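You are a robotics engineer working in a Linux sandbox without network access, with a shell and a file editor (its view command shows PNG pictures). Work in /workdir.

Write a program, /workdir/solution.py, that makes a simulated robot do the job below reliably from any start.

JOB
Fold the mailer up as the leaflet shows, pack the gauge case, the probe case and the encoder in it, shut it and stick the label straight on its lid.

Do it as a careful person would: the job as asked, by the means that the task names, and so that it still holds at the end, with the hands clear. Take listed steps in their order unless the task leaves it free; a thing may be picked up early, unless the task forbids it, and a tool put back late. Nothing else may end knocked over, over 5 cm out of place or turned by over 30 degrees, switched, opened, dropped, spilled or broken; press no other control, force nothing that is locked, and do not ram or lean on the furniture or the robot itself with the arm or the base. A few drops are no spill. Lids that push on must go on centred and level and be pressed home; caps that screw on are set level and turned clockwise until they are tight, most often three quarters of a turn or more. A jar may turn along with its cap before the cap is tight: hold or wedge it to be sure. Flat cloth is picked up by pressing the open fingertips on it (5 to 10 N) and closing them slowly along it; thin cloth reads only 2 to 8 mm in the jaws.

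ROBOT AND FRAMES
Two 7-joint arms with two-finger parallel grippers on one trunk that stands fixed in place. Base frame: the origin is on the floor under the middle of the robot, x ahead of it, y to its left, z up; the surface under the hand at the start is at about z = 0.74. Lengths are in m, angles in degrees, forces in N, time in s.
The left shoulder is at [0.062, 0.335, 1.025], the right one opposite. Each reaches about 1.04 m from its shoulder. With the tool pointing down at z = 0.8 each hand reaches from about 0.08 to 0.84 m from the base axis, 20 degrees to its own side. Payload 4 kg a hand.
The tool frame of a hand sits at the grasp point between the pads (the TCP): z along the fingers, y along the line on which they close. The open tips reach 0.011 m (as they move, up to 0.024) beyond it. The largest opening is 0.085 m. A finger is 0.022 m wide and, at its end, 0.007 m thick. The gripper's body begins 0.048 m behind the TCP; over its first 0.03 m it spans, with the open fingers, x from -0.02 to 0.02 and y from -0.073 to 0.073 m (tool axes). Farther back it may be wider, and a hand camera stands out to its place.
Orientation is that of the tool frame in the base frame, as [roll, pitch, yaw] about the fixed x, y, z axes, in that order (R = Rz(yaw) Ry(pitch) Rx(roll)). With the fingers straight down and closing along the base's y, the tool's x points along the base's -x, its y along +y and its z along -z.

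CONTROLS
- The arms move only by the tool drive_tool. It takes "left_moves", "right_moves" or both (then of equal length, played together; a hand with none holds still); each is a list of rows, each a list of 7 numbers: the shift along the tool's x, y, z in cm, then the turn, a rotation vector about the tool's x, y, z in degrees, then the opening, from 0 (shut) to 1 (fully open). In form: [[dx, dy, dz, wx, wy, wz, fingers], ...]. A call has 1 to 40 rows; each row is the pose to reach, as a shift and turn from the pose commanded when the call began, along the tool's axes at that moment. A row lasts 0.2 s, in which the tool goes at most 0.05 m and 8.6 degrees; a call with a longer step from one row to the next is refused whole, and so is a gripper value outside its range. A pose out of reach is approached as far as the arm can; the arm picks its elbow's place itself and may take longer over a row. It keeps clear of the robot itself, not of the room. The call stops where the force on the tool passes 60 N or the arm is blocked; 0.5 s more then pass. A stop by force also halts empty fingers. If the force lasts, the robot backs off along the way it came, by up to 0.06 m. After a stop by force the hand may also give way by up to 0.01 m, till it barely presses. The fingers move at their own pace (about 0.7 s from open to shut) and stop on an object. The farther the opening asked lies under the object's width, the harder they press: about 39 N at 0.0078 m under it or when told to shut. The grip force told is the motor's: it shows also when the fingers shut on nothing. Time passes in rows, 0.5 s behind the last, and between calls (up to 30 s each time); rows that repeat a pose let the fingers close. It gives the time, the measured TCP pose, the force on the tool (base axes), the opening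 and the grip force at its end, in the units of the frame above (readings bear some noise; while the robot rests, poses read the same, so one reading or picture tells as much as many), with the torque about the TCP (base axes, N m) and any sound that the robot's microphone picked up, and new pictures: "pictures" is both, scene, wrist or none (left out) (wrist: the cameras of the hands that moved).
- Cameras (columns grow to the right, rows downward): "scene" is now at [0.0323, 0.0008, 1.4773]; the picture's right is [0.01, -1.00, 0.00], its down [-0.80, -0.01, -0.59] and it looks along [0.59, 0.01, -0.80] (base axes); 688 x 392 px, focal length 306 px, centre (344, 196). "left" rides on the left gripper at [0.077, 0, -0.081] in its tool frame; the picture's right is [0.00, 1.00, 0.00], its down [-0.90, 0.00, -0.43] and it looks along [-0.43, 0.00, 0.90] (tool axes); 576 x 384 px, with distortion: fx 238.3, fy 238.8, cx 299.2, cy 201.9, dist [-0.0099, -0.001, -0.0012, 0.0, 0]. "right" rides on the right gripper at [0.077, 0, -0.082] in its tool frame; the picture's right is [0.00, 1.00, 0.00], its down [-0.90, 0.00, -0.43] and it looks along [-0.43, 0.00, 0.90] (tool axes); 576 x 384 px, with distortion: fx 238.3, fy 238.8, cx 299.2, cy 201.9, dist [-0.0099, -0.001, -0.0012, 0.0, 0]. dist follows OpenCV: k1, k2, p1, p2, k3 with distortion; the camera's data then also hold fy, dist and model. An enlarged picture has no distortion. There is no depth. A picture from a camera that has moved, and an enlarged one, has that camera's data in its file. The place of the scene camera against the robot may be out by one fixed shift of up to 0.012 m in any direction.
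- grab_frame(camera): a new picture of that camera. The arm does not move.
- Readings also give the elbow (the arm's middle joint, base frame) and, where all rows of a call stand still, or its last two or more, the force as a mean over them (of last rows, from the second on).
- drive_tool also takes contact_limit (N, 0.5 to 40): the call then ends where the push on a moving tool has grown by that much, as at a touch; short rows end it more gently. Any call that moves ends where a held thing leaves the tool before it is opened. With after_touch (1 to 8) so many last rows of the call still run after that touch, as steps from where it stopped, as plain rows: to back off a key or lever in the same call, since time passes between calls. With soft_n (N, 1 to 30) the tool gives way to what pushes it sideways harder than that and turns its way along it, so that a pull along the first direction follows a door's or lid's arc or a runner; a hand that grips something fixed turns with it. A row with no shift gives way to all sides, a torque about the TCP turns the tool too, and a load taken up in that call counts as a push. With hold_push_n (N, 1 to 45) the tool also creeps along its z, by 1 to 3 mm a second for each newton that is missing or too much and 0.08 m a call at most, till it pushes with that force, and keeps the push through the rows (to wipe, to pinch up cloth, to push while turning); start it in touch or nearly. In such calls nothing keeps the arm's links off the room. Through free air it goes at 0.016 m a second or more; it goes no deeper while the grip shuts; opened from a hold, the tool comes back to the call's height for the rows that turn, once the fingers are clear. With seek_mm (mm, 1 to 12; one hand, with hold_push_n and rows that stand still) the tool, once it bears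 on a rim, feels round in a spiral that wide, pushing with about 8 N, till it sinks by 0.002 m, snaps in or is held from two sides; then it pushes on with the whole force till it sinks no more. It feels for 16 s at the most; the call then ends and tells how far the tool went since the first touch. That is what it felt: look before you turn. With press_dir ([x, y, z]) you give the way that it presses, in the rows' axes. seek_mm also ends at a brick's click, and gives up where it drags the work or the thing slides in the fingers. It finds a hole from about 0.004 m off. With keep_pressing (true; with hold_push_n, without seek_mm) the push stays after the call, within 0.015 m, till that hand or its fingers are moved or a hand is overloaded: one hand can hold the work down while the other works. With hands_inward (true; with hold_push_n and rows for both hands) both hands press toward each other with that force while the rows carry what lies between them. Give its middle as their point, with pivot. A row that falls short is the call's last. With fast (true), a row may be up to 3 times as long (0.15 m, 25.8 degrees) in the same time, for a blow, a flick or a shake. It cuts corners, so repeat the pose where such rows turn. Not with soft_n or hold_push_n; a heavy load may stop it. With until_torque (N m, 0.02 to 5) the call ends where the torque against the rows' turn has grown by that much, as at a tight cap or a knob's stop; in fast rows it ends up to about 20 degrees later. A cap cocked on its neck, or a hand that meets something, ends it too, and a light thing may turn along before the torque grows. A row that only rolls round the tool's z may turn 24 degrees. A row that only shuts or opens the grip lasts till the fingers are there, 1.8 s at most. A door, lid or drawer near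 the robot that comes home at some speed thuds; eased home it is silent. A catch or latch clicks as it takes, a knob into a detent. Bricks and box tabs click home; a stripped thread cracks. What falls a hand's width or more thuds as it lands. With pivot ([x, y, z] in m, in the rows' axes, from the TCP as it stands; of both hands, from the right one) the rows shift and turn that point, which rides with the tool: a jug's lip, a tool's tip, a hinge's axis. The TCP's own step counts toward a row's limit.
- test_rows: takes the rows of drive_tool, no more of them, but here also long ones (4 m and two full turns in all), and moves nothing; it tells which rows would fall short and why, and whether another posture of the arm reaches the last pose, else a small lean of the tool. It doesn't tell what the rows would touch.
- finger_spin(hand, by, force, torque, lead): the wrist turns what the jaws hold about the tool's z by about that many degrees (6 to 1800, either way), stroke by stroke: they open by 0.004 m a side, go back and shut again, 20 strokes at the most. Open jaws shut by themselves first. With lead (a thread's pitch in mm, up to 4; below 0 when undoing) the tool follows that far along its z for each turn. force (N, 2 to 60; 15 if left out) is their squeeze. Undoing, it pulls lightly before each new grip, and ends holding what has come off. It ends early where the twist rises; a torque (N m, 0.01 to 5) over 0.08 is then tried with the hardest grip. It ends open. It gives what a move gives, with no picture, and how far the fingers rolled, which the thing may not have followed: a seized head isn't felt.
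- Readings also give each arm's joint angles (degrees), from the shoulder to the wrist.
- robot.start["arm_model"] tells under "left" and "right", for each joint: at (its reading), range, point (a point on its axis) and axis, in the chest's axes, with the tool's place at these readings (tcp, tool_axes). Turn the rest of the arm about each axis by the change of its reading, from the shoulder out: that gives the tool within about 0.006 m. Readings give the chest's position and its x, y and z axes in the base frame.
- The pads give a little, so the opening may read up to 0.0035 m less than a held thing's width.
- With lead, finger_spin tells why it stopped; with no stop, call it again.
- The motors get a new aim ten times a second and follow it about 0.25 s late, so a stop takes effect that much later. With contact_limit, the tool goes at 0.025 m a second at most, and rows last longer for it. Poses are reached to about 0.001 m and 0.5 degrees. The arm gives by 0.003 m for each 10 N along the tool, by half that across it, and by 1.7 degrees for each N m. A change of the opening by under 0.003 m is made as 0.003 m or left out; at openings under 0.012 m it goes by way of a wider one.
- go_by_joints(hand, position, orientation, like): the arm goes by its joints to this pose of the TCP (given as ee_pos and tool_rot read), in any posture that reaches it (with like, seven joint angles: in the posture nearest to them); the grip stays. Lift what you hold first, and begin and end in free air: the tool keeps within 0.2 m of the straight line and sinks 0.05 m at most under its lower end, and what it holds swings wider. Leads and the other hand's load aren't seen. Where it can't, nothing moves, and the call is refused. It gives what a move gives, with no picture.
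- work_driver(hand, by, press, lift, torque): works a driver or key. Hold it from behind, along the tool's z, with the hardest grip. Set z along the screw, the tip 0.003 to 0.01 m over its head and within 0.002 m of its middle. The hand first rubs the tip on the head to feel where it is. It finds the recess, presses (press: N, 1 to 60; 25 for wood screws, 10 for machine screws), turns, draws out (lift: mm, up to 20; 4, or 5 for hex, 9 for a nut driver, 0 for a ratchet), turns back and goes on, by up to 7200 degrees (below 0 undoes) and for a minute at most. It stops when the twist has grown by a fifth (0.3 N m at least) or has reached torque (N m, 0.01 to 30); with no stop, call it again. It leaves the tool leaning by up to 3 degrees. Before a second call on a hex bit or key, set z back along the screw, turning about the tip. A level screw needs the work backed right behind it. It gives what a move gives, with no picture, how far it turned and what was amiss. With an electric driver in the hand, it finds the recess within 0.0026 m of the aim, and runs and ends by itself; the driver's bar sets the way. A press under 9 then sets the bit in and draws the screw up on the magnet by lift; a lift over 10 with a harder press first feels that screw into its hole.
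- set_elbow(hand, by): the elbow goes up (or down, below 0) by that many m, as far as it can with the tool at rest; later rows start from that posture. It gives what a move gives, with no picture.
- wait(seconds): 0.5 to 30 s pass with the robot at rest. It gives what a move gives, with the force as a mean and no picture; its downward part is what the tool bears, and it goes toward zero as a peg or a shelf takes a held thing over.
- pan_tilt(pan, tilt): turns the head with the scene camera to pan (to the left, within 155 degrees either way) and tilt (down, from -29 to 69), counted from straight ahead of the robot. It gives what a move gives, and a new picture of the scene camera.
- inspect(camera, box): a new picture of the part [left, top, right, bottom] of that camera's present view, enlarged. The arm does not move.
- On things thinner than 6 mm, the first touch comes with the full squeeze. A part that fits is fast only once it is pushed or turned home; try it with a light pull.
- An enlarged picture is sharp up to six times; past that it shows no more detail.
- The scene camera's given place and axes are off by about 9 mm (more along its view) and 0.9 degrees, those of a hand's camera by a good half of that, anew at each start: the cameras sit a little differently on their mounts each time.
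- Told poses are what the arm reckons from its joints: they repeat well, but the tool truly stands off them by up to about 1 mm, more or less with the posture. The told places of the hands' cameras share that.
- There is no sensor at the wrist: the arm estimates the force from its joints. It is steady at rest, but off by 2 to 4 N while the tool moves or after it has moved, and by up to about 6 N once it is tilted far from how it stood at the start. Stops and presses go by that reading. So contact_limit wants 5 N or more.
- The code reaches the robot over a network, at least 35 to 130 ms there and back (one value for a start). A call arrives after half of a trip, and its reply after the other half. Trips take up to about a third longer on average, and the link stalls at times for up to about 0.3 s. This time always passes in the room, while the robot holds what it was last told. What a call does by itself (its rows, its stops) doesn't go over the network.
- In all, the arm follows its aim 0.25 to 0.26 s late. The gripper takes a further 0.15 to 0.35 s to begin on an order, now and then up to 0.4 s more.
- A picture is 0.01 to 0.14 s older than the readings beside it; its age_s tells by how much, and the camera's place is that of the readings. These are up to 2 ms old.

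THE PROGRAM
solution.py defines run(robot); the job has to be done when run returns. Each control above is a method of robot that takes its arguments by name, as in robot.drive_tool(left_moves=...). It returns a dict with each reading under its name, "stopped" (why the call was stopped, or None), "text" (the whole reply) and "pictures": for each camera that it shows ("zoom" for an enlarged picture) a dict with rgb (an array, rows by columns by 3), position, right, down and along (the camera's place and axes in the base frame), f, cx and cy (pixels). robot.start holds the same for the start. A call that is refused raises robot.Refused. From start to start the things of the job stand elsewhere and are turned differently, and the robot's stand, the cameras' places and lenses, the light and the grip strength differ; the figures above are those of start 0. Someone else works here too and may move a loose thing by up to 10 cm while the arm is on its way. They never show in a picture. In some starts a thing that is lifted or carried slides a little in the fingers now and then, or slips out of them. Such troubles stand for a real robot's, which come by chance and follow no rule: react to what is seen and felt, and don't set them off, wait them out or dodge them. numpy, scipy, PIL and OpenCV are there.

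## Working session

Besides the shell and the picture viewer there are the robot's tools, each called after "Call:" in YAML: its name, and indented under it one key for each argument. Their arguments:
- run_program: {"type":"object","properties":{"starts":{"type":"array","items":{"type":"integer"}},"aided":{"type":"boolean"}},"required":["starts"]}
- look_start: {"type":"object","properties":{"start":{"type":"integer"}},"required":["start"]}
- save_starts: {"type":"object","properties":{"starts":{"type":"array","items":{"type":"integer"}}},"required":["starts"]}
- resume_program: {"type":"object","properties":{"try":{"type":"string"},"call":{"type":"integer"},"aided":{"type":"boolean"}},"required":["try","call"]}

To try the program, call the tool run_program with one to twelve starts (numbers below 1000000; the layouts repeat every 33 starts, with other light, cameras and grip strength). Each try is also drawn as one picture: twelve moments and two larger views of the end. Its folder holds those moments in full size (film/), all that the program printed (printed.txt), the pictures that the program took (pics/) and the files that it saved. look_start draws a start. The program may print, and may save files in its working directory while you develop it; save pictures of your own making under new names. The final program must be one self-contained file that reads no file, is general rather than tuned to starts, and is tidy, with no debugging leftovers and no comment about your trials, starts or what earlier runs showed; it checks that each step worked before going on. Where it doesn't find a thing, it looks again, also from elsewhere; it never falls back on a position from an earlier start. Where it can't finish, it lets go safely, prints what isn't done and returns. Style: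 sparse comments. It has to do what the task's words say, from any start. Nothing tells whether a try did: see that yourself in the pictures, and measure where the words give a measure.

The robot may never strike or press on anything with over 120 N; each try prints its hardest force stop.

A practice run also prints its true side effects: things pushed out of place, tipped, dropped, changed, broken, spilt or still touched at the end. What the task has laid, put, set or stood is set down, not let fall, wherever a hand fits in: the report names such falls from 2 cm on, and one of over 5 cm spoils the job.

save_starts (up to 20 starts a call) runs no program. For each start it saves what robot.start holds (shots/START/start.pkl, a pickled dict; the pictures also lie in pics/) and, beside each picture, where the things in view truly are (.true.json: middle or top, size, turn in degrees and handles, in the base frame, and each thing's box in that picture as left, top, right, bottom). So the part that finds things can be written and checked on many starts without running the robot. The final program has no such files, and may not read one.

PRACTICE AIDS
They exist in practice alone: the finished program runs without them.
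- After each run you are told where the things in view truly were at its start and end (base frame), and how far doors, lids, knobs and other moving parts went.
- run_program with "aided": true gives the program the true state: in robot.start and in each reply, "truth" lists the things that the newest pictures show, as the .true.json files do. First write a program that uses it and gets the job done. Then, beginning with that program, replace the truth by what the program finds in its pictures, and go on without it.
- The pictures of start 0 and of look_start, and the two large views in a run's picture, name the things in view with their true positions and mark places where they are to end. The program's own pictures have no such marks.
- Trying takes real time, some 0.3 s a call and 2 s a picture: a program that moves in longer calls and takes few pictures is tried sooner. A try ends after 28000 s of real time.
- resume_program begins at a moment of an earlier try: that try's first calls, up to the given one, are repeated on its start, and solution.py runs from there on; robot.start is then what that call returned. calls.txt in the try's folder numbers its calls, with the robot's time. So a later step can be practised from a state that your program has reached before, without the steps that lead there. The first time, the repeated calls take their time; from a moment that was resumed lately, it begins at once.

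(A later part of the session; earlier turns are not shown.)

```bash
cd /workdir/src; cat a_head.py b_arm.py dev.py
```

```text
"""Fold a roll-end mailer, pack three things in it, shut it and label it.

Base-frame lengths are in metres. Lengths in the mailer's own frame are in millimetres:
X to its right, Y toward its lid, Z up from the table.
"""
import re
from collections import defaultdict
from contextlib import suppress

import cv2
import numpy as np
from scipy.optimize import least_squares
from scipy.spatial import cKDTree
from scipy.spatial.transform import Rotation

TABLE = 0.74
TIP = 24.0
X, Y, Z = np.eye(3)
HAND = {-1: 'left', 1: 'right'}
ENDS = {-1: 'front', 1: 'back'}


class Failed(Exception):
    """A step that could not be completed."""


def sin(degrees):
    return np.sin(np.radians(degrees))


def cos(degrees):
    return np.cos(np.radians(degrees))


def unit(v):
    return np.asarray(v, float) / np.linalg.norm(v)


def wrap(degrees, period=360):
    return (degrees + period / 2) % period - period / 2


def heading(v):
    return np.degrees(np.arctan2(v[1], v[0]))


def turn(axis, degrees):
    return Rotation.from_rotvec(unit(axis) * degrees, degrees=True).as_matrix()


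def aim(z, x):
    """Tool axes with the fingers along z and the camera's side toward x."""
    z = unit(z)
    y = unit(np.cross(z, x))
    return np.column_stack([np.cross(y, z), y, z])


def lean(x, y, camera):
    """Tool axes with the wrist leaning by x degrees toward +X and by y toward +Y."""
    return aim([-np.tan(np.radians(x)), -np.tan(np.radians(y)), -1], camera)


def tip_reach(gap):
    """How far the fingertips stand beyond the TCP at this opening, in mm."""
    return np.sqrt(57.5 ** 2 - (gap / 2 - 5.6) ** 2) - 33.2


def between(a, b, count):
    """count poses (position, axes, opening) that lead evenly from a to b."""
    swing = Rotation.from_matrix(a[1].T @ b[1]).as_rotvec()
    return [(a[0] + (b[0] - a[0]) * t, a[1] @ Rotation.from_rotvec(swing * t).as_matrix(), a[2] + (b[2] - a[2]) * t)
            for t in np.arange(1, count + 1) / count]


def rows_needed(a, b, step, swing):
    angle = np.degrees(Rotation.from_matrix(a[1].T @ b[1]).magnitude())
    return max(1, int(np.ceil(max(np.linalg.norm(b[0] - a[0]) / step, angle / swing) - 1e-6)))


def densify(path, step=0.03, swing=10):
    poses = [path[0]]
    for pose in path[1:]:
        poses += between(poses[-1], pose, rows_needed(poses[-1], pose, step, swing))
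    return poses


def shifted(pose, by=0, grip=None):
    return pose[0] + by, pose[1], pose[2] if grip is None else grip


class Chain:
    """Kinematics of one arm in the base frame, for choosing postures."""

    def __init__(self, start, hand):
        model = start['arm_model'][hand]
        chest, origin = np.array(start['chest axes']).T, np.array(start['chest position'])
        self.q0, self.limits = np.radians(model['at']), np.radians(model['range'])
        self.points = np.array(model['point']) @ chest.T + origin
        self.axes = np.array([unit(chest @ axis) for axis in model['axis']])
        self.tcp = chest @ model['tcp'] + origin
        self.tool = Rotation.from_matrix(chest @ np.array(model['tool_axes']).T).as_matrix()
        self.shoulder = self.points[1]
        self.side = np.sign(self.shoulder[1])

    def forward(self, q):
        R, t = np.tile(np.eye(3), (len(q), 1, 1)), np.zeros((len(q), 3))
        points, axes = [], []
        for point, axis, change in zip(self.points, self.axes, (q - self.q0).T):
            points.append(R @ point + t)
            axes.append(R @ axis)
            R = R @ Rotation.from_rotvec(np.outer(change, axis)).as_matrix()
            t = points[-1] - R @ point
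        return R @ self.tcp + t, R @ self.tool, np.stack(points, 1), np.stack(axes, 1)

    def solve(self, q, pose, rounds):
        for _ in range(rounds):
            p, R, points, axes = self.forward(q)
            error = np.hstack([pose[0] - p, 0.25 * Rotation.from_matrix(pose[1] @ R.transpose(0, 2, 1)).as_rotvec()])
            J = np.concatenate([np.cross(axes, p[:, None] - points), 0.25 * axes], 2)
            dq = (J @ np.linalg.solve(J.transpose(0, 2, 1) @ J + 1e-4 * np.eye(6), error[..., None]))[..., 0]
            q = q + dq / np.maximum(1, np.abs(dq).max(1, keepdims=True) / 0.4)
        p, R, points, _ = self.forward(q)
        return q, np.linalg.norm(pose[0] - p, axis=1) + 0.1 * np.linalg.norm(R - pose[1], axis=(1, 2)), points[:, 3]

    def strain(self, q, elbow):
        """How near postures are to joint limits, a straight wrist or an awkward elbow."""
        def over(v):
            return np.maximum(v, 0) ** 2
        room = np.degrees(np.minimum(q - self.limits[:, 0], self.limits[:, 1] - q))
        out = elbow[:, 1] * self.side
        return ((2 * over(1 - room / [20, 20, 20, 20, 30, 10, 35]) + over(3 - room)).sum(1) + 2 * over(1 - np.abs(q[:, 5]) / 0.44)
                + over((out - (0.40 if self.side > 0 else 0.60)) / 0.04) + over((0.2 - out) / 0.05)
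                + over((1.10 - elbow[:, 2]) / 0.06) + 0.1 * (q[:, 2] + 0.3) ** 2 + 0.02 * q[:, 4] ** 2)

    def track(self, q, path):
        """The worst strain along a path from each of the postures q, and the postures at its end."""
        worst = np.zeros(len(q))
        for pose in densify(path):
            q, miss, elbow = self.solve(q, pose, 3)
            worst = np.maximum(worst, self.strain(q, elbow) + 1000 * np.maximum(miss - 0.001, 0))
        return worst, q

    def postures(self, pose):
        swing = -self.side * np.radians(heading(pose[0] - self.shoulder))
        q = np.array([[swing + 0.7 * w, 0.8, w, 1.4, a, b, c] for w in np.arange(-1.5, 1.1, 0.3)
                      for a, b in ((0, 1), (0, -1), (1.5, 1), (-1.5, 1)) for c in (-1.6, 1.6)])
        q, miss, _ = self.solve(q, pose, 20)
        q = wrap(q[miss < 0.002], 2 * np.pi)
        flipped = q * [1, 1, 1, 1, 1, -1, 1]
        flipped[:, [4, 6]] -= np.pi * np.sign(q[:, [4, 6]])
        q = np.vstack([q, flipped])
        return q[((q > self.limits[:, 0]) & (q < self.limits[:, 1])).all(1)]

    def best(self, path):
        """The least strain with which a path can be followed, and the posture to begin it in."""
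        q = self.postures(path[0])
        if not len(q):
            return np.inf, None
        worst, _ = self.track(q, path)
        return worst.min(), q[worst.argmin()]

    def easiest(self, paths):
        """The first of these paths that can be followed with ease, or else the one with the least strain."""
        return min(paths, key=lambda path: max(self.best(path)[0], 2))

    def within_reach(self, pose):
        """The pose, moved level toward or away from the shoulder until the wrist reaches it."""
        arm = pose[0] - 0.31 * pose[1][:, 2] - self.shoulder
        out, limits = np.hypot(*arm[:2]), np.sqrt(np.maximum(np.array([0.29, 0.69]) ** 2 - arm[2] ** 2, 0))
        return shifted(pose, (np.clip(out, *limits) - out) * unit(arm * [1, 1, 0]))

    def resting(self, pose):
        """The pose moved to where the arm has room to change its posture."""
        return self.within_reach((np.array([0.48, 0.28 * self.side, 1.06]) + 0.12 * pose[1][:, 2] * [1, 1, 0], *pose[1:]))


class Rig:
    """The robot, moved through absolute poses (position, axes, opening)."""

    # Balls (x, y, z, radius in mm, tool axes) that make up the hand and wrist behind the fingers.
    BODY = [(0, 45, -55, 28), (0, -45, -55, 28), (0, 0, -85, 32), (81, 0, -101, 25), (42, 0, -110, 25), (-35, 0, -105, 28),
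            (45, 22, -155, 35), (45, -22, -155, 35), *((0, 0, z, 48) for z in range(-140, -321, -45))]

    def __init__(self, robot):
        self.robot = robot
        self.state = dict(robot.start)
        self.chain = {hand: Chain(robot.start, hand) for hand in HAND.values()}
        self.aimed = {hand: (*self.measured(hand), min(1.0, self.gap(hand) / 85)) for hand in HAND.values()}
        self.bearing, self.obstacles = {}, None
        self.clicks = 0

    def measured(self, hand):
        angles = self.state[hand + '_tool_rot']
        return np.array(self.state[hand + '_ee_pos']), Rotation.from_euler('xyz', angles, degrees=True).as_matrix()

    def force(self, hand):
        return np.array(self.state[hand + '_wrist_force'])

    def gap(self, hand):
        return 1000 * self.state[hand + '_finger_gap']

    def free_hands(self):
        return [hand for hand in HAND.values() if hand not in self.bearing]

    def call(self, control, **arguments):
        reply = getattr(self.robot, control)(**arguments)
        self.state.update(reply)
        self.clicks += str(reply.get('heard')).count('click')
        if reply.get('heard'): TRACE(self, 'sound', reply['heard'])  # dev
        ELBOW(self, control)  # dev
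        return reply

    def resync(self, hand):
        self.aimed[hand] = (*self.measured(hand), self.aimed[hand][2])

    def recover(self, moved):
        """A stop leaves both hands aimed where they stand, so one that bore down has to press again."""
        for hand in HAND.values():
            self.resync(hand)
        for hand in set(self.bearing) - set(moved):
            self.press(hand, self.bearing[hand])

    def move(self, paths, step=0.03, swing=8.0, dwell=0, **options):
        """Play {hand: poses} together; returns why the motion was stopped, or None."""
        rows = {hand: [self.aimed[hand]] for hand in paths}
        for keys in zip(*paths.values()):
            count = max(rows_needed(rows[hand][-1], key, step, swing) for hand, key in zip(paths, keys))
            for hand, key in zip(paths, keys):
                rows[hand] += between(rows[hand][-1], key, count)
        rows = {hand: poses[1:] + poses[-1:] * dwell for hand, poses in rows.items()}
        while any(rows.values()):
            for hand, poses in rows.items():
                p0, R0, _ = self.aimed[hand]
                options[hand + '_moves'] = [
                    [*(100 * R0.T @ (p - p0)).tolist(), *Rotation.from_matrix(R0.T @ R).as_rotvec(degrees=True).tolist(),
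                     float(np.clip(grip, 0, 1))] for p, R, grip in poses[:40]]
            stopped = self.call('drive_tool', **options)['stopped']
            slipped = stopped and 'left the tool' in stopped and re.search(r'row (\d+)', stopped)
            done = max(1, int(slipped.group(1))) if slipped else 40
            for hand, poses in rows.items():
                self.aimed[hand], rows[hand] = poses[:done][-1], poses[done:]
            if stopped:
                TRACE(self, hand, stopped, self.aimed[hand])  # dev
                self.recover(paths)
            if stopped and not slipped:
                return stopped
            for hand, poses in rows.items():
                if poses and rows_needed(self.aimed[hand], poses[0], 0.049, 8.5) > 1:
                    return 'fell short'
        return None

    def go(self, hand, *path, **options):
        return self.move({hand: path}, **options)

    def grip(self, hand, opening, dwell=1):
        self.go(hand, shifted(self.aimed[hand], grip=opening), dwell=dwell)

    def raised(self, hand, pose, height):
        return self.chain[hand].within_reach(shifted(pose, max(0, height - pose[0][2]) * Z))

    def balls(self, route):
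        """The middles and radii of the hand's balls, all along a route."""
        for position, axes, opening in densify(route, 0.02):
            fingers = [(0, side * (42 * opening + out), z, 18) for side in HAND for out, z in ((0, 8), (8, -20))]
            balls = np.array(self.BODY + fingers) / 1000
            yield position + balls[:, :3] @ axes.T, balls[:, 3]

    def passes(self, route):
        """Whether the hand keeps off the obstacles on a route, or at least comes no nearer than at its ends."""
        if self.obstacles is None:
            return True
        gaps = [(self.obstacles.query(middles)[0] - radii).min() for middles, radii in self.balls(route)]
        return min(gaps) > min(0.012, gaps[0] - 0.002, gaps[-1] - 0.002)

    def leftmost(self, route):
        return max((middles[:, 1] + radii).max() for middles, radii in self.balls(route))

    def effort(self, hand, route):
        """The worst strain on a route from where the hand stands, and the posture at its end."""
        worst, q = self.chain[hand].track(np.radians([self.state[hand + '_joint angles']]), [self.aimed[hand], *route])
        return worst[0], q[0]

    def approach(self, hand, path, height=0.93, slack=0.5):
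        """Bring the hand from above to the first pose of a path, in a posture that suits all of it."""
        chain, now = self.chain[hand], self.aimed[hand]
        least, _ = chain.best(path)
        if least > 30:
            raise Failed(f'the {hand} arm cannot reach its work')
        for height in height + np.array([0, 0.06, 0.12, 0.18]):
            up, top = self.raised(hand, now, height), self.raised(hand, path[0], height)
            for route in self.routes(up, top):
                if self.passes(route) and self.effort(hand, [*route, *path])[0] < least + slack:
                    TRACE(self, hand, 'direct %.1f %.2f' % (least, height))  # dev
                    return self.travel(hand, *route, path[0])
            if self.passes([up, chain.resting(up)]) and self.passes([chain.resting(top), top]):
                break
        cost, q = chain.best([chain.resting(top), top, *path])
        TRACE(self, hand, 'by joints %.1f %.1f %.2f' % (least, cost, height))  # dev
        if cost > 30:
            raise Failed(f'the {hand} arm cannot reach its work')
        self.make_room(hand, up, q)
        self.take_posture(hand, q)
        self.travel(hand, chain.resting(top), top, path[0])

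    def make_room(self, hand, up, q):
        """Rise, and go to a place from which the joints can swing into this posture clear of the mailer and the wall."""
        chain = self.chain[hand]

        def risk(route):
            strain, start = self.effort(hand, route)
            positions, axes, joints, _ = chain.forward(np.linspace(start, q, 12))
            swing = [(*pose, up[2]) for pose in zip(positions, axes)]
            beyond = max(self.leftmost(swing) - 0.50, joints[:, 3, 1].max() - 0.43, 0)
            return not self.passes(route + swing), max(strain, 1) + 100 * beyond

        rests = [chain.resting((up[0], turn(Z, yaw) @ up[1], up[2])) for yaw in (0, -40, 40, -80, 80)]
        routes = [[up, shifted(rest, -inward * chain.side * Y)] for inward in (0, 0.05) for rest in rests]
        self.travel(hand, *min(routes, key=risk))

    def take_posture(self, hand, q, halvings=3):
        position, axes = (part[0] for part in self.chain[hand].forward(q[None])[:2])
        try:
            self.call('go_by_joints', hand=hand, position=position.tolist(), like=np.degrees(q).tolist(),
                      orientation=Rotation.from_matrix(axes).as_euler('xyz', degrees=True).tolist())
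        except self.robot.Refused:
            TRACE(self, hand, f'refused {np.round(self.state[hand + "_joint angles"])} {np.round(np.degrees(q))}')  # dev
            if not halvings:
                raise Failed(f'the {hand} arm cannot change its posture')
            self.take_posture(hand, (q + np.radians(self.state[hand + '_joint angles'])) / 2, halvings - 1)
            self.take_posture(hand, q, halvings - 1)
        self.resync(hand)

    @staticmethod
    def routes(up, top):
        """Ways from one raised pose to another, with the wrist turning either way round."""
        yield [up, top]
        twist = wrap(heading(top[1][:, 0]) - heading(up[1][:, 0]))
        twist -= 360 * np.sign(twist)
        if abs(twist) < 280:
            tilt = Rotation.from_matrix(top[1].T @ turn(Z, twist) @ up[1]).as_rotvec()
            yield [up, *((up[0] + (top[0] - up[0]) * t,
                          turn(Z, twist * (t - 1)) @ top[1] @ Rotation.from_rotvec(tilt * (1 - t)).as_matrix(), top[2])
                         for t in (0.25, 0.5, 0.75)), top]

    def travel(self, hand, *path):
        """Move through free air, and make sure that the hand got there."""
        for tolerance in (0.003, 0.006, 0.006):
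            stopped = self.go(hand, *path, step=0.045)
            misses = [np.linalg.norm(self.measured(hand)[0] - pose[0]) for pose in path]
            if not stopped and misses[-1] < tolerance:
                return
            TRACE(self, hand, 'travel missed', path[-1])  # dev
            if stopped and 'blocked' not in stopped:
                break
            self.resync(hand)
            self.draw_elbow_in(hand)
            path = path[np.argmin(misses) if stopped else -1:]
        raise Failed(f'the {hand} arm did not get through ({stopped})')

    def draw_elbow_in(self, hand='left'):
        """Keep the left elbow away from the room's wall."""
        if self.state[hand + '_elbow'][1] > 0.39:
            self.call('set_elbow', hand=hand, by=0.2)

    def stand_clear(self, *hands):
        """Take hands up and aside, out of the scene camera's view."""
        for hand in hands or self.free_hands():
            now, place = self.aimed[hand], np.array([0.42, 0.36 * self.chain[hand].side, 1.10])
            if np.linalg.norm(now[0] - place) > 0.01:
                yaws = wrap(heading(now[1][:, 0]) + np.array([0, -30, 30, -60, 60, -90, 90]))
                poses = [(place, lean(0, 0, turn(Z, yaw) @ X), now[2]) for yaw in yaws if abs(yaw) < 118]
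                easiest = min(poses, key=lambda pose: round(self.effort(hand, [self.raised(hand, now, 0.95), pose])[0]))
                self.approach(hand, [easiest], 0.95, slack=2)
                self.draw_elbow_in(hand)

    def downward(self, hand):
        """The way to drive a hand for a plumb push. The slant makes up for the way the arm gives."""
        return 0.27 * unit((self.chain[hand].shoulder - self.aimed[hand][0]) * [1, 1, 0]) - Z

    def press(self, hand, newtons, deepest=0.028):
        """Bear down from where the hand touches; returns the shift that it took."""
        slant, depth = self.downward(hand), 0
        more = min((newtons - max(0, self.force(hand)[2])) / 2200, deepest)
        while more > 0.001 and not self.go(hand, shifted(self.aimed[hand], more * slant), step=0.005):
            depth += more
            more = min((newtons - self.force(hand)[2]) / 1800, deepest - depth)
        return depth * slant

    def ease(self, hand, lift=0.0):
        """Take the pressure off a hand."""
        self.bearing.pop(hand, None)
        self.go(hand, (self.measured(hand)[0] + lift * Z, *self.aimed[hand][1:]), step=0.01)
def TRACE(rig, hand, what, pose=None):
    print('   >', hand[0], what.replace('the commanded pose','|').split('; |')[0].replace('the force on the tool changed by as much as was asked','CONTACT') if isinstance(what,str) else what, '' if pose is None else (np.round(1000*(rig.measured(hand)[0]-pose[0])).tolist(), np.round(rig.force(hand)).tolist()))
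def truth(r): return {t['name']:t for t in r.get('truth',[])}
def project0(pic,P):
    d=np.asarray(P,float)-pic['position']; z=d@pic['along']
    return np.stack([pic['cx']+pic['f']*(d@pic['right'])/z, pic['cy']+pic['f']*(d@pic['down'])/z],-1)
def box_from_truth(r, old=None):
    T=truth(r)
    if 'mailer' not in T: return old
    m=T['mailer']; a=m['yaw']
    P={'mailer front wall':(0,-66.4),'mailer back wall':(0,66.4),'mailer left outer wall':(-108.4,0),'mailer right outer wall':(108.4,0)}
    for n,s in (('left',-1),('right',1)):
        o=T.get(f'mailer {n} outer wall')
        if o and abs(o['now'])<3: P[f'mailer {n} wall top']=(s*183.4,0); P[f'mailer {n} inner wall']=(s*190.1,0)
    P={k:v for k,v in P.items() if k in T}
    A=np.array(list(P.values())+[(0,0)])/1000; Q=np.array([T[k]['pivot'][:2] for k in P]+[m['centre'][:2]])
    fit=least_squares(lambda v:np.r_[(A@turn(Z,v[2])[:2,:2].T+v[:2]-Q).ravel(),(v[2]-a)*.001],[*m['centre'][:2],a]).x
    return Frame(*fit)
def look(rig,tag='',cam='scene',r=None):
    r=r or rig.robot.grab_frame(camera=cam); T=truth(r); m=T.get('mailer',{})
    A={n[7:]:t['now'] for n,t in T.items() if 'now' in t}
    F=' '.join(h[0].upper()+str(np.round(rig.force(h)).astype(int).tolist()).replace(' ','') for h in HAND.values() if np.linalg.norm(rig.force(h))>3.5)
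    print(' ',tag,f"t{rig.state['time']:.0f}",F,*((m['centre'][:2],m['yaw'],m['tilt'] or '') if m else ()),' '.join(f"{''.join(w[0] for w in k.split()) if k!='lid' else k}={v:.0f}" for k,v in sorted(A.items()) if abs(v)>1.5 and not ((k.endswith('ear') and 83<v<92.5) or ('wall' in k and 87.5<v<92.5)))); return r
def qs(rig): print('   q',*[f"{h[0]}{np.round(rig.state[h+'_joint angles']).astype(int).tolist()} ey{rig.state[h+'_elbow'][1]:.2f}" for h in HAND.values()])
SHOTS=[]
def zoom(rig,B,tag='',size=260,c=(0,30,70)):
    r=look(rig,tag); pic=r['pictures']['scene']; u,v=project0(pic,B.point(c)); w=size*pic['f']/900
    z=rig.robot.inspect(camera='scene',box=[int(u-w),int(v-w*.57),int(u+w),int(v+w*.57)])['pictures']['zoom']['rgb'].copy()
    cv2.putText(z,str(tag),(5,22),0,0.7,(255,0,0),2); SHOTS.append(z)
    n=len(SHOTS); im=np.zeros((392*((n+2)//3),688*3,3),np.uint8)
    for i,t in enumerate(SHOTS): im[392*(i//3):392*(i//3)+t.shape[0],688*(i%3):688*(i%3)+t.shape[1]]=t[:392,:688]
    cv2.imwrite('shots.png',cv2.resize(im,None,fx=.7,fy=.7,interpolation=cv2.INTER_AREA)[...,::-1]); return r
def tipnow(rig,B,h): p,R=rig.measured(h); return B.local(p+R[:,2]*tip_reach(rig.gap(h))/1000).round(1).tolist()


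def peek(rig,B,cam,c,size,tag=''):
    pic=rig.robot.grab_frame(camera=cam)['pictures'][cam]; P=B.point(c); u,v=project0(pic,P); w=size/1000*pic['f']/((P-pic['position'])@pic['along'])
    H,W=pic['rgb'].shape[:2]; h=w*H/W; u=np.clip(u,w,W-w); v=np.clip(v,h,H-h)
    z=rig.robot.inspect(camera=cam,box=[int(u-w),int(v-h),int(u+w),int(v+h)])['pictures']['zoom']['rgb'].copy()
    cv2.putText(z,str(tag),(5,22),0,0.7,(255,0,0),2); SHOTS.append(z)
    n=len(SHOTS); im=np.zeros((392*((n+2)//3),688*min(n,3),3),np.uint8)
    for i,t in enumerate(SHOTS): im[392*(i//3):392*(i//3)+t.shape[0],688*(i%3):688*(i%3)+t.shape[1]]=t[:392,:688]
    cv2.imwrite('shots.png',cv2.resize(im,None,fx=.7,fy=.7,interpolation=cv2.INTER_AREA)[...,::-1])
def lab(rig,tag,B=None):
    r=rig.robot.grab_frame(camera='scene'); t=truth(r).get('label')
    print(' ',tag,'g',round(rig.gap('right'),1),np.round(rig.force('right')@B.axes).astype(int).tolist(),np.round(tipnow(rig,B,'right')).astype(int).tolist(),t and (B.local(t['centre']).round().astype(int).tolist(),round(t['yaw']-B.yaw),t['tilt'],t['foot_top_z']))
import pickle,sys
DATA=[]; LAST={}
def caller(skip=('around','view','search','track','note','step','<lambda>','find','blank','SAVE','CHECK','caller')):
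    f=sys._getframe(1)
    while f.f_code.co_name in skip: f=f.f_back
    return f.f_code.co_name
def SAVE(eyes,cam,r):
    T=truth(r); LAST.update(T); LAST['r']=r
    st={k:v for k,v in eyes.rig.state.items() if k not in('pictures','text','truth','arm_model')}
    d=dict(tag=caller(),cam=cam,zoom=r['pictures']['zoom'],truth=T,state=st,errors={k:v.copy() for k,v in eyes.errors.items()},folds=dict(eyes.folds),box=eyes.box and (*eyes.box.origin[:2],eyes.box.yaw),edge=eyes.edge)
    pickle.dump(d,open(f'd{len(DATA):03d}.pkl','wb')); DATA.append(cam)
def off(B,f,per=360): return np.r_[B.local(f.origin)[:2],wrap(f.yaw-B.yaw,per)].round(1).tolist()
def CHECK(eyes):
    B=box_from_truth(LAST['r']); b=eyes.box
    tag=f"{len(DATA)-1} {STEP[0] if caller() in('fold_tray','fold_lid','shut') else caller()} {SHARES[-1:]} "+(f"e{off(B,b)}" if B else f"{b.origin[:2].round(3)} {b.yaw:.1f} "+' '.join(f"{''.join(w[0] for w in k.split())}={v}" for k,v in FITTED.items() if k in('front','back','lid')))
    look(eyes.rig,tag,r=LAST['r']); SHARES.clear()
STEP=['']
def tof(name): t=LAST.get(name); return t and Frame(*t['centre'][:2],t['yaw'])

import builtins,os
def print(*a):
    if os.path.exists('/workdir/dry.py') and 'dry' in sys.modules: return builtins.print(*a)
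    with open('log.txt','a') as f: builtins.print(*a,file=f)
    if a and str(a[0]).startswith(('Stopped','The mailer','RETRY')): builtins.print(*a)
def ang(rig,B,hand,tag):
    T={}
    for c in ('scene',hand): T.update(truth(rig.robot.grab_frame(camera=c)))
    print(tag,tipnow(rig,B,hand),rig.gap(hand),np.round(rig.force(hand)).tolist(),[T.get(f'mailer {hand} {k}',{}).get('now') for k in('outer wall','wall top','inner wall')])

def inframe(B,name):
    t=LAST.get(name); return t and (B.local(t['centre']).round(1).tolist(),round(wrap(t['yaw']-B.yaw,180),1),t['tilt'])
def FAILED(rig,eyes,e):
    import traceback; print('FAILED',[f.name for f in traceback.extract_tb(e.__traceback__)]); qs(rig)
    if eyes.box: zoom(rig,eyes.box,'failed',260)
EL=[0]
def ELBOW(rig,control):
    y=rig.state['left_elbow'][1]
    if control=='set_elbow' or (y>.425 and abs(y-EL[0])>.008): print('  elbow',control[:3],caller(('call','move','go','travel','approach','grip','stroke','ELBOW','caller','draw_elbow_in')),round(EL[0],2),round(y,2),np.round(rig.state['left_joint angles']).astype(int).tolist())
    EL[0]=y
```

```bash
cd /workdir/src; cat c_model.py c_view.py cc_arrange.py
```

```text
class Panel:
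    """A flap of the mailer: a point on its crease, and unit vectors outward, along the crease and to its inner face."""

    def __init__(self, origin, out, side, normal):
        self.origin, self.out, self.side, self.normal = origin, out, side, normal

    def at(self, out, side=0.0, normal=0.0):
        return self.origin + out * self.out + side * self.side + normal * self.normal

    def next(self, length, fold):
        return Panel(self.at(length), self.out * cos(fold) + self.normal * sin(fold), self.side,
                     self.normal * cos(fold) - self.out * sin(fold))

    def beside(self, width, fold):
        return Panel(self.origin, self.side, self.out, self.normal).next(width, fold)

    def behind(self, out, side, axes):
        """Where the shut fingertips are when they touch the outer face there."""
        return self.at(out, side, -1.5 - np.abs(self.normal @ axes[:, :2]) @ [11, 7.5])

    def slab(self, shape):
        """The corners of the panel's two faces."""
        shape = np.array(shape, float)
        return np.array([self.at(shape[:, :1], shape[:, 1:], face) for face in (-1.5, 1.5)])


def wall(end, fold, side=1):
    """The front (-1) or back (1) wall."""
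    return Panel(1.5 * Z, end * Y, side * X, Z).next(66.4, fold)


def ear(end, side, wall_fold, fold):
    return wall(end, wall_fold, side).beside(104.9, fold)


def lid(fold, side=1, wall_fold=90):
    return wall(1, wall_fold, side).next(75, fold)


def side_wall(side, fold):
    return Panel(1.5 * Z, side * X, Y, Z).next(108.4, fold)


def mirrored(*half):
    return [*half, *((out, -side) for out, side in half[::-1])]


def rectangle(length, width):
    return mirrored((-length / 2, width / 2), (length / 2, width / 2))


class Solid:
    """Slabs, as the corners of their two faces."""

    def __init__(self, slabs):
        self.corners = np.concatenate(slabs, 1)
        self.rings = np.split(np.arange(self.corners.shape[1]), np.cumsum([slab.shape[1] for slab in slabs])[:-1])
        self.following = np.concatenate([np.roll(ring, -1) for ring in self.rings])

    def outlines(self):
        return [self.corners[1, ring] for ring in self.rings]

    def points(self):
        """Points spread over the slabs."""
        rims = [np.linspace(outline, np.roll(outline, -1, 0), 12).reshape(-1, 3) for outline in self.outlines()]
        return np.vstack([np.linspace(rim, rim.mean(0), 5).reshape(-1, 3) for rim in rims])


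def prism(outline, bottom, top):
    return Solid([np.array([[(*corner, z) for corner in outline] for z in (bottom, top)])])


def block(length, width, bottom, top):
    return prism(rectangle(length, width), bottom, top)


def mailer(folds):
    """The mailer's panels, for the angles of its creases in degrees; 'rocked' lifts it about the back wall's crease."""
    folds = defaultdict(float, folds)
    top = lid(folds['lid'], 1, folds['back'])
    slabs = [Panel(1.5 * Z, Y, X, Z).slab(rectangle(132.8, 216.8)),
             wall(-1, folds['front']).slab([(63.5, 0), *mirrored((67, -8), (74.7, -11.5), (74.7, -104.9), (0, -104.9))]),
             wall(1, folds['back']).slab(mirrored((0, 104.9), (75, 104.9))),
             top.slab(mirrored((0, 97), (129.8, 97))),
             top.next(129.8, folds['tuck']).slab(mirrored((0, 92.2), (48, 92.2), (62.5, 86), (68.2, 72)))]
    for side, name in HAND.items():
        outer = side_wall(side, folds[name + ' outer'])
        ridge = outer.next(75, folds[name + ' ridge'])
        slabs += [outer.slab(mirrored((0, 67.5), (75, 67.5))),
                  ridge.slab(mirrored((0, 63.6), (6.7, 63.6))),
                  ridge.next(6.7, folds[name + ' inner']).slab(mirrored((0, 63.6), (72.2, 60.6))),
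                  lid(folds['lid'], side, folds['back']).beside(97, folds[name + ' wing']).slab(
                      [(0, 1.5), (21.2, 8.4), (31.5, 15.5), (49.6, 34.4), (65, 56.6), (65, 100), (0, 122)])]
        slabs += [ear(end, side, folds[place], folds[f'{name} {place} ear']).slab(
            [(0, 2), (56, 2), (61.2, 7), (61.2, 56.2), (37.5, 69.7), (0, 73)]) for end, place in ENDS.items()]
    solid, crease = Solid(slabs), wall(1, 0).origin
    solid.corners = (solid.corners - crease) @ turn(X, folds['rocked']) + crease
    return solid


class Frame:
    """A place and heading on the table, with its own axes in millimetres."""

    def __init__(self, x, y, yaw):
        self.origin, self.yaw, self.axes = np.array([x, y, TABLE]), yaw, turn(Z, yaw)

    def point(self, local):
        local = np.asarray(local, float)
        return self.origin + local @ self.axes.T[:local.shape[-1]] / 1000

    def local(self, point):
        return 1000 * (np.asarray(point) - self.origin) @ self.axes

    def tip(self, local, axes, gap=0.0):
        """The tool pose that has the point between the fingertips there."""
        return self.point(local - tip_reach(gap) * axes[:, 2]), self.axes @ axes, gap / 85

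    def toward(self, other, part):
        return Frame(*(self.origin + part * (other.origin - self.origin))[:2], self.yaw + part * wrap(other.yaw - self.yaw))

    def moved(self, x, y, yaw):
        return Frame(*self.point((x, y))[:2], self.yaw + yaw)

    def near(self, other, millimetres, degrees, period=360):
        return np.linalg.norm(self.local(other.origin)) < millimetres and abs(wrap(other.yaw - self.yaw, period)) < degrees


class Thing:
    """One of the three things to pack: its colour and size, and its place and tilt in the mailer."""

    HEIGHT = 17.0

    def __init__(self, name, colour, length, width, corner, slot, tilt):
        self.name, self.colour, self.slot, self.tilt = name, colour, slot, tilt
        self.length, self.width, self.corner = length, width, corner

    def solid(self, bottom=0):
        """The shape that it shows, with its rounded edges."""
        x, y, cut = self.length / 2 - 1, self.width / 2 - 0.6, self.corner
        return prism(mirrored((-x, y - cut), (cut - x, y), (x - cut, y), (x, y - cut)), bottom, bottom + self.HEIGHT - 1.3)

    def outline(self, place, margin=0):
        return place.point(rectangle(self.length + 2 * margin, self.width + 2 * margin))


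THINGS = (Thing('gauge case', 'brown', 90, 50, 1.5, slot=-58, tilt=20),
          Thing('probe case', 'blue', 100, 36, 1.5, slot=66, tilt=-20),
          Thing('encoder', 'black', 60, 40, 5, slot=7, tilt=0))
BLANK = mailer({})
LABEL = block(100, 100, 75, 75)


class View:
    """A picture, balanced so that the table reads 1 in each colour, in broad shadows too, and the camera that took it."""

    def __init__(self, picture, error):
        self.position, self.error = np.array(picture['position']), error
        self.axes = np.column_stack([picture[axis] for axis in ('right', 'down', 'along')])
        self.focal, self.centre = picture['f'], np.array([picture['cx'], picture['cy']])
        rgb = cv2.GaussianBlur(picture['rgb'].astype(np.float32), (0, 0), 0.8)
        self.shape, light = rgb.shape[:2], rgb.mean(2)
        bright = rgb[light > 0.65 * np.percentile(light, 90)]
        grey = bright[np.argsort(bright[:, 0] - bright[:, 2])[len(bright) // 10:len(bright) * 4 // 10]]
        rgb /= np.median(grey, 0)
        self.light = rgb.mean(2)
        rgb /= np.clip(cv2.blur(cv2.morphologyEx(self.light, cv2.MORPH_CLOSE, np.ones((71, 71))), (9, 9)), 0.4, 1)[..., None]
        light, warm = rgb.mean(2), rgb[..., 0] - rgb[..., 2]
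        card = min(0.11, 0.48 * np.median(np.append(warm[warm > 0.08], 0.2)))
        self.colour = {'brown': warm / card, 'blue': -warm / 0.18, 'black': (1 - light - 2 * np.abs(warm)) / 0.42,
                       'dark': (1 - self.light) / 0.35, 'white': self.light / 0.75, 'plain': 2 - warm / card}
        self.saturation = warm / np.maximum(light, 0.05)

    def pose(self, error=None):
        error = self.error if error is None else error
        return self.position + self.axes @ error[:3] / 1000, self.axes @ Rotation.from_rotvec(error[3:], degrees=True).as_matrix()

    def project(self, points, error=None):
        position, axes = self.pose(error)
        seen = (points - position) @ axes
        return self.focal * seen[..., :2] / seen[..., 2:] + self.centre

    def on_level(self, pixels, height):
        """The points that these pixels show at a height over the table, in mm."""
        position, axes = self.pose()
        rays = (pixels - self.centre) / self.focal @ axes.T[:2] + axes[:, 2]
        return position + rays * (TABLE + height / 1000 - position[2]) / rays[..., 2:]

    def patches(self, mask, height, least, most):
        """The convex hulls of a mask's patches whose area at that height lies between these numbers of cm2."""
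        mask = cv2.morphologyEx(mask.astype(np.uint8), cv2.MORPH_CLOSE, np.ones((3, 3)))
        for contour in cv2.findContours(mask, cv2.RETR_EXTERNAL, cv2.CHAIN_APPROX_SIMPLE)[0]:
            hull = cv2.convexHull(contour)[:, 0]
            moments = cv2.moments(self.on_level(hull, height)[:, :2].astype(np.float32))
            if least < 1e4 * moments['m00'] < most:
                yield hull, np.array([moments['m10'], moments['m01']]) / moments['m00']

    def filled(self, polygons):
        mask = np.zeros(self.shape, np.uint8)
        for polygon in polygons:
            cv2.fillPoly(mask, [np.round(16 * polygon).astype(np.int32)], 1, shift=4)
        return mask

    def silhouette(self, solid, pixels):
        sides = np.stack([*pixels, *pixels[::-1, solid.following]], 1)
        return self.filled([*sides, *(face[ring] for face in pixels for ring in solid.rings)])

    def covered(self, solid, place):
        return self.silhouette(solid, self.project(place.point(solid.corners))) > 0

    def evidence(self, solid, place):
        """How much the picture speaks for card in this shape."""
        return np.where(self.colour['brown'] > 1, 1, -0.5)[self.covered(solid, place)].sum()


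def sample(image, pixels, outside=np.nan):
    flat = pixels.reshape(-1, pixels.shape[-2], 2).astype(np.float32)
    return cv2.remap(image, flat, None, cv2.INTER_LINEAR, borderValue=outside).reshape(pixels.shape[:-1])


class Outline:
    """Points along a solid's silhouette in a picture, and their outward normals."""

    def __init__(self, view, solid, pixels, spacing=5):
        run = (pixels[:, solid.following] - pixels).mean(0)
        length = np.linalg.norm(run, axis=1)
        counts = (np.minimum(length, 1000) // spacing).astype(int)
        start = np.tile(np.repeat(np.arange(len(counts)), counts), 2)
        part = np.tile(np.concatenate([(np.arange(count) + 0.5) / count for count in counts if count]), 2)[:, None]
        normal = run[start, ::-1] * [1, -1] / (length[start] * np.repeat([1, -1], len(start) // 2))[:, None]
        points = pixels[:, start] * (1 - part) + pixels[:, solid.following[start]] * part
        face = (points * normal).sum(2).argmax(0)
        beyond = points[face, np.arange(len(face)), None] + normal[:, None] * np.array([[2], [5]])
        keep = sample(view.silhouette(solid, pixels).astype(np.float32), beyond).max(1) < 0.3
        self.face, self.start, self.end = face[keep], start[keep], solid.following[start[keep]]
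        self.part, self.normal = part[keep], normal[keep]

    def along(self, corners):
        return corners[self.face, self.start] * (1 - self.part) + corners[self.face, self.end] * self.part

    def offsets(self, pixels, colour, reach):
        """How far outward of each point the colour ends, or nan where it doesn't within reach."""
        steps = np.arange(-reach - 2, reach + 2.1, 0.25)
        profile = sample(colour, self.along(pixels)[:, None] + steps[:, None] * self.normal[:, None])
        inside, outside = profile[:, :-16], profile[:, 16:]
        ends = (inside > 0.9) & (outside < 0.9) & (inside - outside > 0.4)
        drop = np.nan_to_num(profile[:, 4:-12] - profile[:, 12:-4]) * ends
        best = drop.argmax(1)
        return np.where((best > 0) & (best < drop.shape[1] - 1), steps[8 + best], np.nan)


def match(view, mask, solid, places, span):
    """Of these places, shifted by up to span mm, the one where the solid's outline lies nearest to the mask's."""
    border = cv2.morphologyEx(mask.astype(np.uint8), cv2.MORPH_GRADIENT, np.ones((3, 3)))
    distance = cv2.distanceTransform(1 - border, cv2.DIST_L2, 3)
    shifts = np.array([(x, y, 0) for x in np.linspace(-span, span, 17) for y in np.linspace(-span, span, 17)]) / 1000
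    found = []
    for place in places:
        corners = place.point(solid.corners)
        points = Outline(view, solid, view.project(corners)).along(corners)
        if len(points):
            points = points[::1 + len(points) // 120]
            costs = np.minimum(sample(distance, view.project(points + shifts[:, None]), 8), 8).mean(1)
            costs += np.linalg.norm(shifts, axis=1)
            found.append((costs.min(), Frame(*(place.origin + shifts[costs.argmin()])[:2], place.yaw)))
    return min(found, key=lambda option: option[0])[1] if found else places[0]


def adjust(model, spread, views, colour, start=0):
    """Fit numbers with this spread, which the model turns into a solid and its corners in each view, to the colour's edges.

    Returns them, and the share of the outline that lies on an edge.
    """
    numbers, spread = start + np.zeros(len(spread)), np.array(spread, float)
    for reach in (10, 6, 4, 3, 3):
        solid, pixels = model(numbers)
        nudged = [model(numbers + nudge)[1] for nudge in 0.01 * np.eye(len(spread))]
        slopes, offsets = [], []
        for number, view in enumerate(views):
            outline = Outline(view, solid, pixels[number])
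            offsets.append(outline.offsets(pixels[number], view.colour[colour], reach))
            slopes.append([100 * (outline.along(other[number] - pixels[number]) * outline.normal).sum(1) for other in nudged])
        slopes, offsets = np.hstack(slopes).T, np.hstack(offsets)
        seen, step = np.isfinite(offsets), np.zeros(len(spread))
        slopes, offsets = slopes[seen], offsets[seen]
        for _ in range(8):
            weighted = slopes.T / (4 + 4 * ((slopes @ step - offsets) / (0.25 * reach)) ** 2)
            step = np.linalg.solve(weighted @ slopes + np.diag(spread ** -2), weighted @ offsets - numbers / spread ** 2)
        numbers = numbers + step
    return numbers, (np.abs(slopes @ step - offsets) < 1.5).sum() / max(len(seen), 1)


def settle(view, solid, place, colour):
    """The place fitted to the picture, and the share of the outline that bears it out."""
    def model(numbers):
        return solid, [view.project(place.moved(*numbers).point(solid.corners))]

    numbers, share = adjust(model, (15, 15, 10), [view], colour)
    return place.moved(*numbers), share


class Arranger:
    """Slides things out of the way, and the flat blank to where both hands can work on it."""

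    CELL, CORNER, SHAPE = 0.005, np.array([0.25, -0.60]), (140, 260)
    ROOM_LEFT = [(0, -150), (-315, -150), (-315, 50), (-270, 80), (-270, 600), (0, 600)]
    ROOM_RIGHT = [(0, -110), (360, -110), (360, 65), (325, 65), (325, 160), (200, 160), (200, 280), (0, 280)]
    FEEDER = [(-60, -50), (60, -50), (60, 92), (-60, 92)]

    def __init__(self, rig, eyes):
        self.rig, self.eyes = rig, eyes
        self.cells = self.CORNER + self.CELL * np.moveaxis(np.indices(self.SHAPE), 0, -1)

    def cover(self, outlines):
        mask = np.zeros(self.SHAPE, np.uint8)
        for outline in outlines:
            cv2.fillPoly(mask, [np.round((outline[:, :2] - self.CORNER)[:, ::-1] / self.CELL).astype(np.int32)], 1)
        return mask

    def barred(self, outlines, thing, place, margin):
        """Where the thing's middle cannot be without coming this near to the outlines."""
        shape = thing.outline(Frame(*self.cells[20, 20], place.yaw), margin)
        return cv2.dilate(self.cover(outlines), self.cover([shape])[:41, :41]) > 0

    def workplace(self, label):
        """The blank's place: clear of the feeder, with its front wall over the table's edge."""
        feeder = self.cover([label.point(self.FEEDER)])
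        shoulder = self.rig.chain['right'].shoulder

        def drawback(place):
            x, y, _ = place.origin
            return ((self.cover([place.point(self.ROOM_RIGHT)]) & feeder).sum() / 500 + abs(x - 0.49) + abs(y - 0.035)
                    + 20 * max(0, np.hypot(x - shoulder[0], y - shoulder[1]) - 0.584))

        places = [Frame(self.eyes.edge + x, y, -90) for x in np.linspace(0.055, 0.12, 14) for y in np.linspace(0.01, 0.08, 15)]
        return min(places, key=drawback)

    def way_out(self, thing, places, solid, needed, farthest=0.82, apart=12):
        """The cost and the course of a slide to a place that is within easy reach and outside the needed room."""
        place = places[thing]
        others = [other.outline(places[other]) for other in places if other is not thing]
        x, y = self.cells[..., 0], self.cells[..., 1]
        leftmost = max(0.415, *(spot.origin[1] for spot in places.values()))
        off = (x < self.eyes.edge + 0.045) | (x > max(self.eyes.edge + 0.46, place.origin[0] + 0.01)) | (y > leftmost + 0.005)

        def near(outlines, margin):
            return self.barred(outlines, thing, place, margin)

        price = 1.0 + 10 * near(solid + others, 14) + 300 * (near(solid + others, 2) | off)
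        taken = near(solid + needed, 10) | near(others, apart) | off | (x > farthest) | (y < 0.1)
        cost = np.where(taken, 1e5, 30 * near(others, 35) + 300 * np.maximum(self.cells - (0.66, 0.46), 0).sum(-1))
        cross = cv2.getStructuringElement(cv2.MORPH_CROSS, (3, 3))
        for _ in range(120):
            cost = np.minimum(cost, np.minimum(cv2.erode(cost, cross) + price, cv2.erode(cost, None) + 1.41 * price))
        course = [tuple(np.round((place.origin[:2] - self.CORNER) / self.CELL).astype(int))]
        while True:
            row, column = course[-1]
            lowest = min(((row + i, column + j) for i in (0, -1, 1) for j in (0, -1, 1)), key=lambda cell: cost[cell])
            if lowest == course[-1]:
                return cost[course[0]], [place.origin[:2], *(self.cells[cell] for cell in course[:0:-3][::-1])]
            course.append(lowest)

    def slide(self, course):
        """Move a thing along the table with a fingertip on its top."""
        rig, chain = self.rig, self.rig.chain['left']
        yaw = heading(course[0] - chain.shoulder[:2]) - 90
        camera = X if max(course[0][1], course[-1][1]) > 0.33 else -X

        def leaning(tilt):
            path = [Frame(*spot, yaw).tip((0, 0, Thing.HEIGHT + 4 * abs(sin(tilt))), lean(0, -tilt, camera)) for spot in course]
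            return [shifted(path[0], -0.05 * path[0][1][:, 2]), *path]

        above, *path = chain.easiest(map(leaning, (10, -10, 25, 35, 45)))
        rig.approach('left', [above, *path], 0.88)
        rig.go('left', path[0], step=0.015)
        depth = rig.press('left', 9, 0.007)
        rig.go('left', *(shifted(pose, depth) for pose in path), dwell=1)
        rig.go('left', shifted(path[-1], 0.004 * Z), chain.within_reach(shifted(path[-1], 0.06 * Z)), step=0.015)

    def clear(self, box, goal):
        """Slide one thing out of the way of the blank and the hands; returns whether it did."""
        places = self.eyes.things(THINGS)
        solid = [box.point(panel) for panel in BLANK.outlines()]
        swept = [box.toward(goal, part).point(panel) for panel in BLANK.outlines() for part in np.linspace(0, 1, 13)]
        needed = [goal.point(self.ROOM_LEFT), *swept]
        room = self.cover(needed)
        hindering = [thing for thing in THINGS if (room & self.cover([thing.outline(places[thing], 2)])).any()]
        ways = [self.way_out(thing, places, solid, needed) for thing in hindering]
        TRACE(self.rig, 'left', [(round(c), np.round(w[0], 3).tolist(), np.round(w[-1], 3).tolist()) for c, w in ways])  # dev
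        for most in (500, 2500):
            courses = [course for cost, course in ways if cost < most]
            if courses:
                self.slide(max(courses, key=lambda course: course[-1][1]))
                return True
        return False

    def drag(self, box, goal):
        """Slide the blank toward its goal under a fingertip of each hand."""
        rig, swing = self.rig, wrap(goal.yaw - box.yaw)
        part = 1 / np.ceil(abs(swing) / 62 + 1e-6)
        far = max(np.linalg.norm(box.local(goal.origin)), 2.5 * abs(swing))
        way = [box.toward(goal, t) for t in np.linspace(0, part * (1.1 + 3 / far), 9)]
        pairs = [((-140, 0), (140, 0)), ((0, 200), (0, -30))]
        spots = max(pairs + [pair[::-1] for pair in pairs], key=lambda pair: unit(np.subtract(*way[4].point(pair)))[1])
        paths = {}
        for (side, hand), spot in zip(HAND.items(), spots):
            frames = [Frame(*step.point(spot)[:2], wrap(step.yaw - way[4].yaw) - 90) for step in way]
            leaning = [[frame.tip((0, 0, 4 + 11 * sin(tilt)), lean(10 * side, -tilt, Y)) for frame in frames]
                       for tilt in (0, 15, 30, 40)]
            above, *paths[hand] = rig.chain[hand].easiest([shifted(path[0], 0.05 * Z), *path] for path in leaning)
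            rig.approach(hand, [above, *paths[hand]], 0.88)
        rig.move({hand: path[:1] for hand, path in paths.items()}, step=0.015)
        depth = {hand: rig.press(hand, 11, 0.010) for hand in paths}
        pressed = {hand: [shifted(pose, depth[hand]) for pose in path] for hand, path in paths.items()}
        rig.move(pressed, step=0.015, swing=4, dwell=1)
        rig.move({hand: [shifted(path[-1], lift * Z) for lift in (0.004, 0.05)] for hand, path in paths.items()}, step=0.012)

    def prepare(self):
        goal = self.workplace(self.eyes.label())
        for _ in range(14):
            self.rig.stand_clear()
            box = self.eyes.blank()
            if self.clear(box, goal):
                continue
            if box.near(goal, 7, 2):
                return
            self.drag(box, goal)
        raise Failed('the blank could not be brought into place')
```

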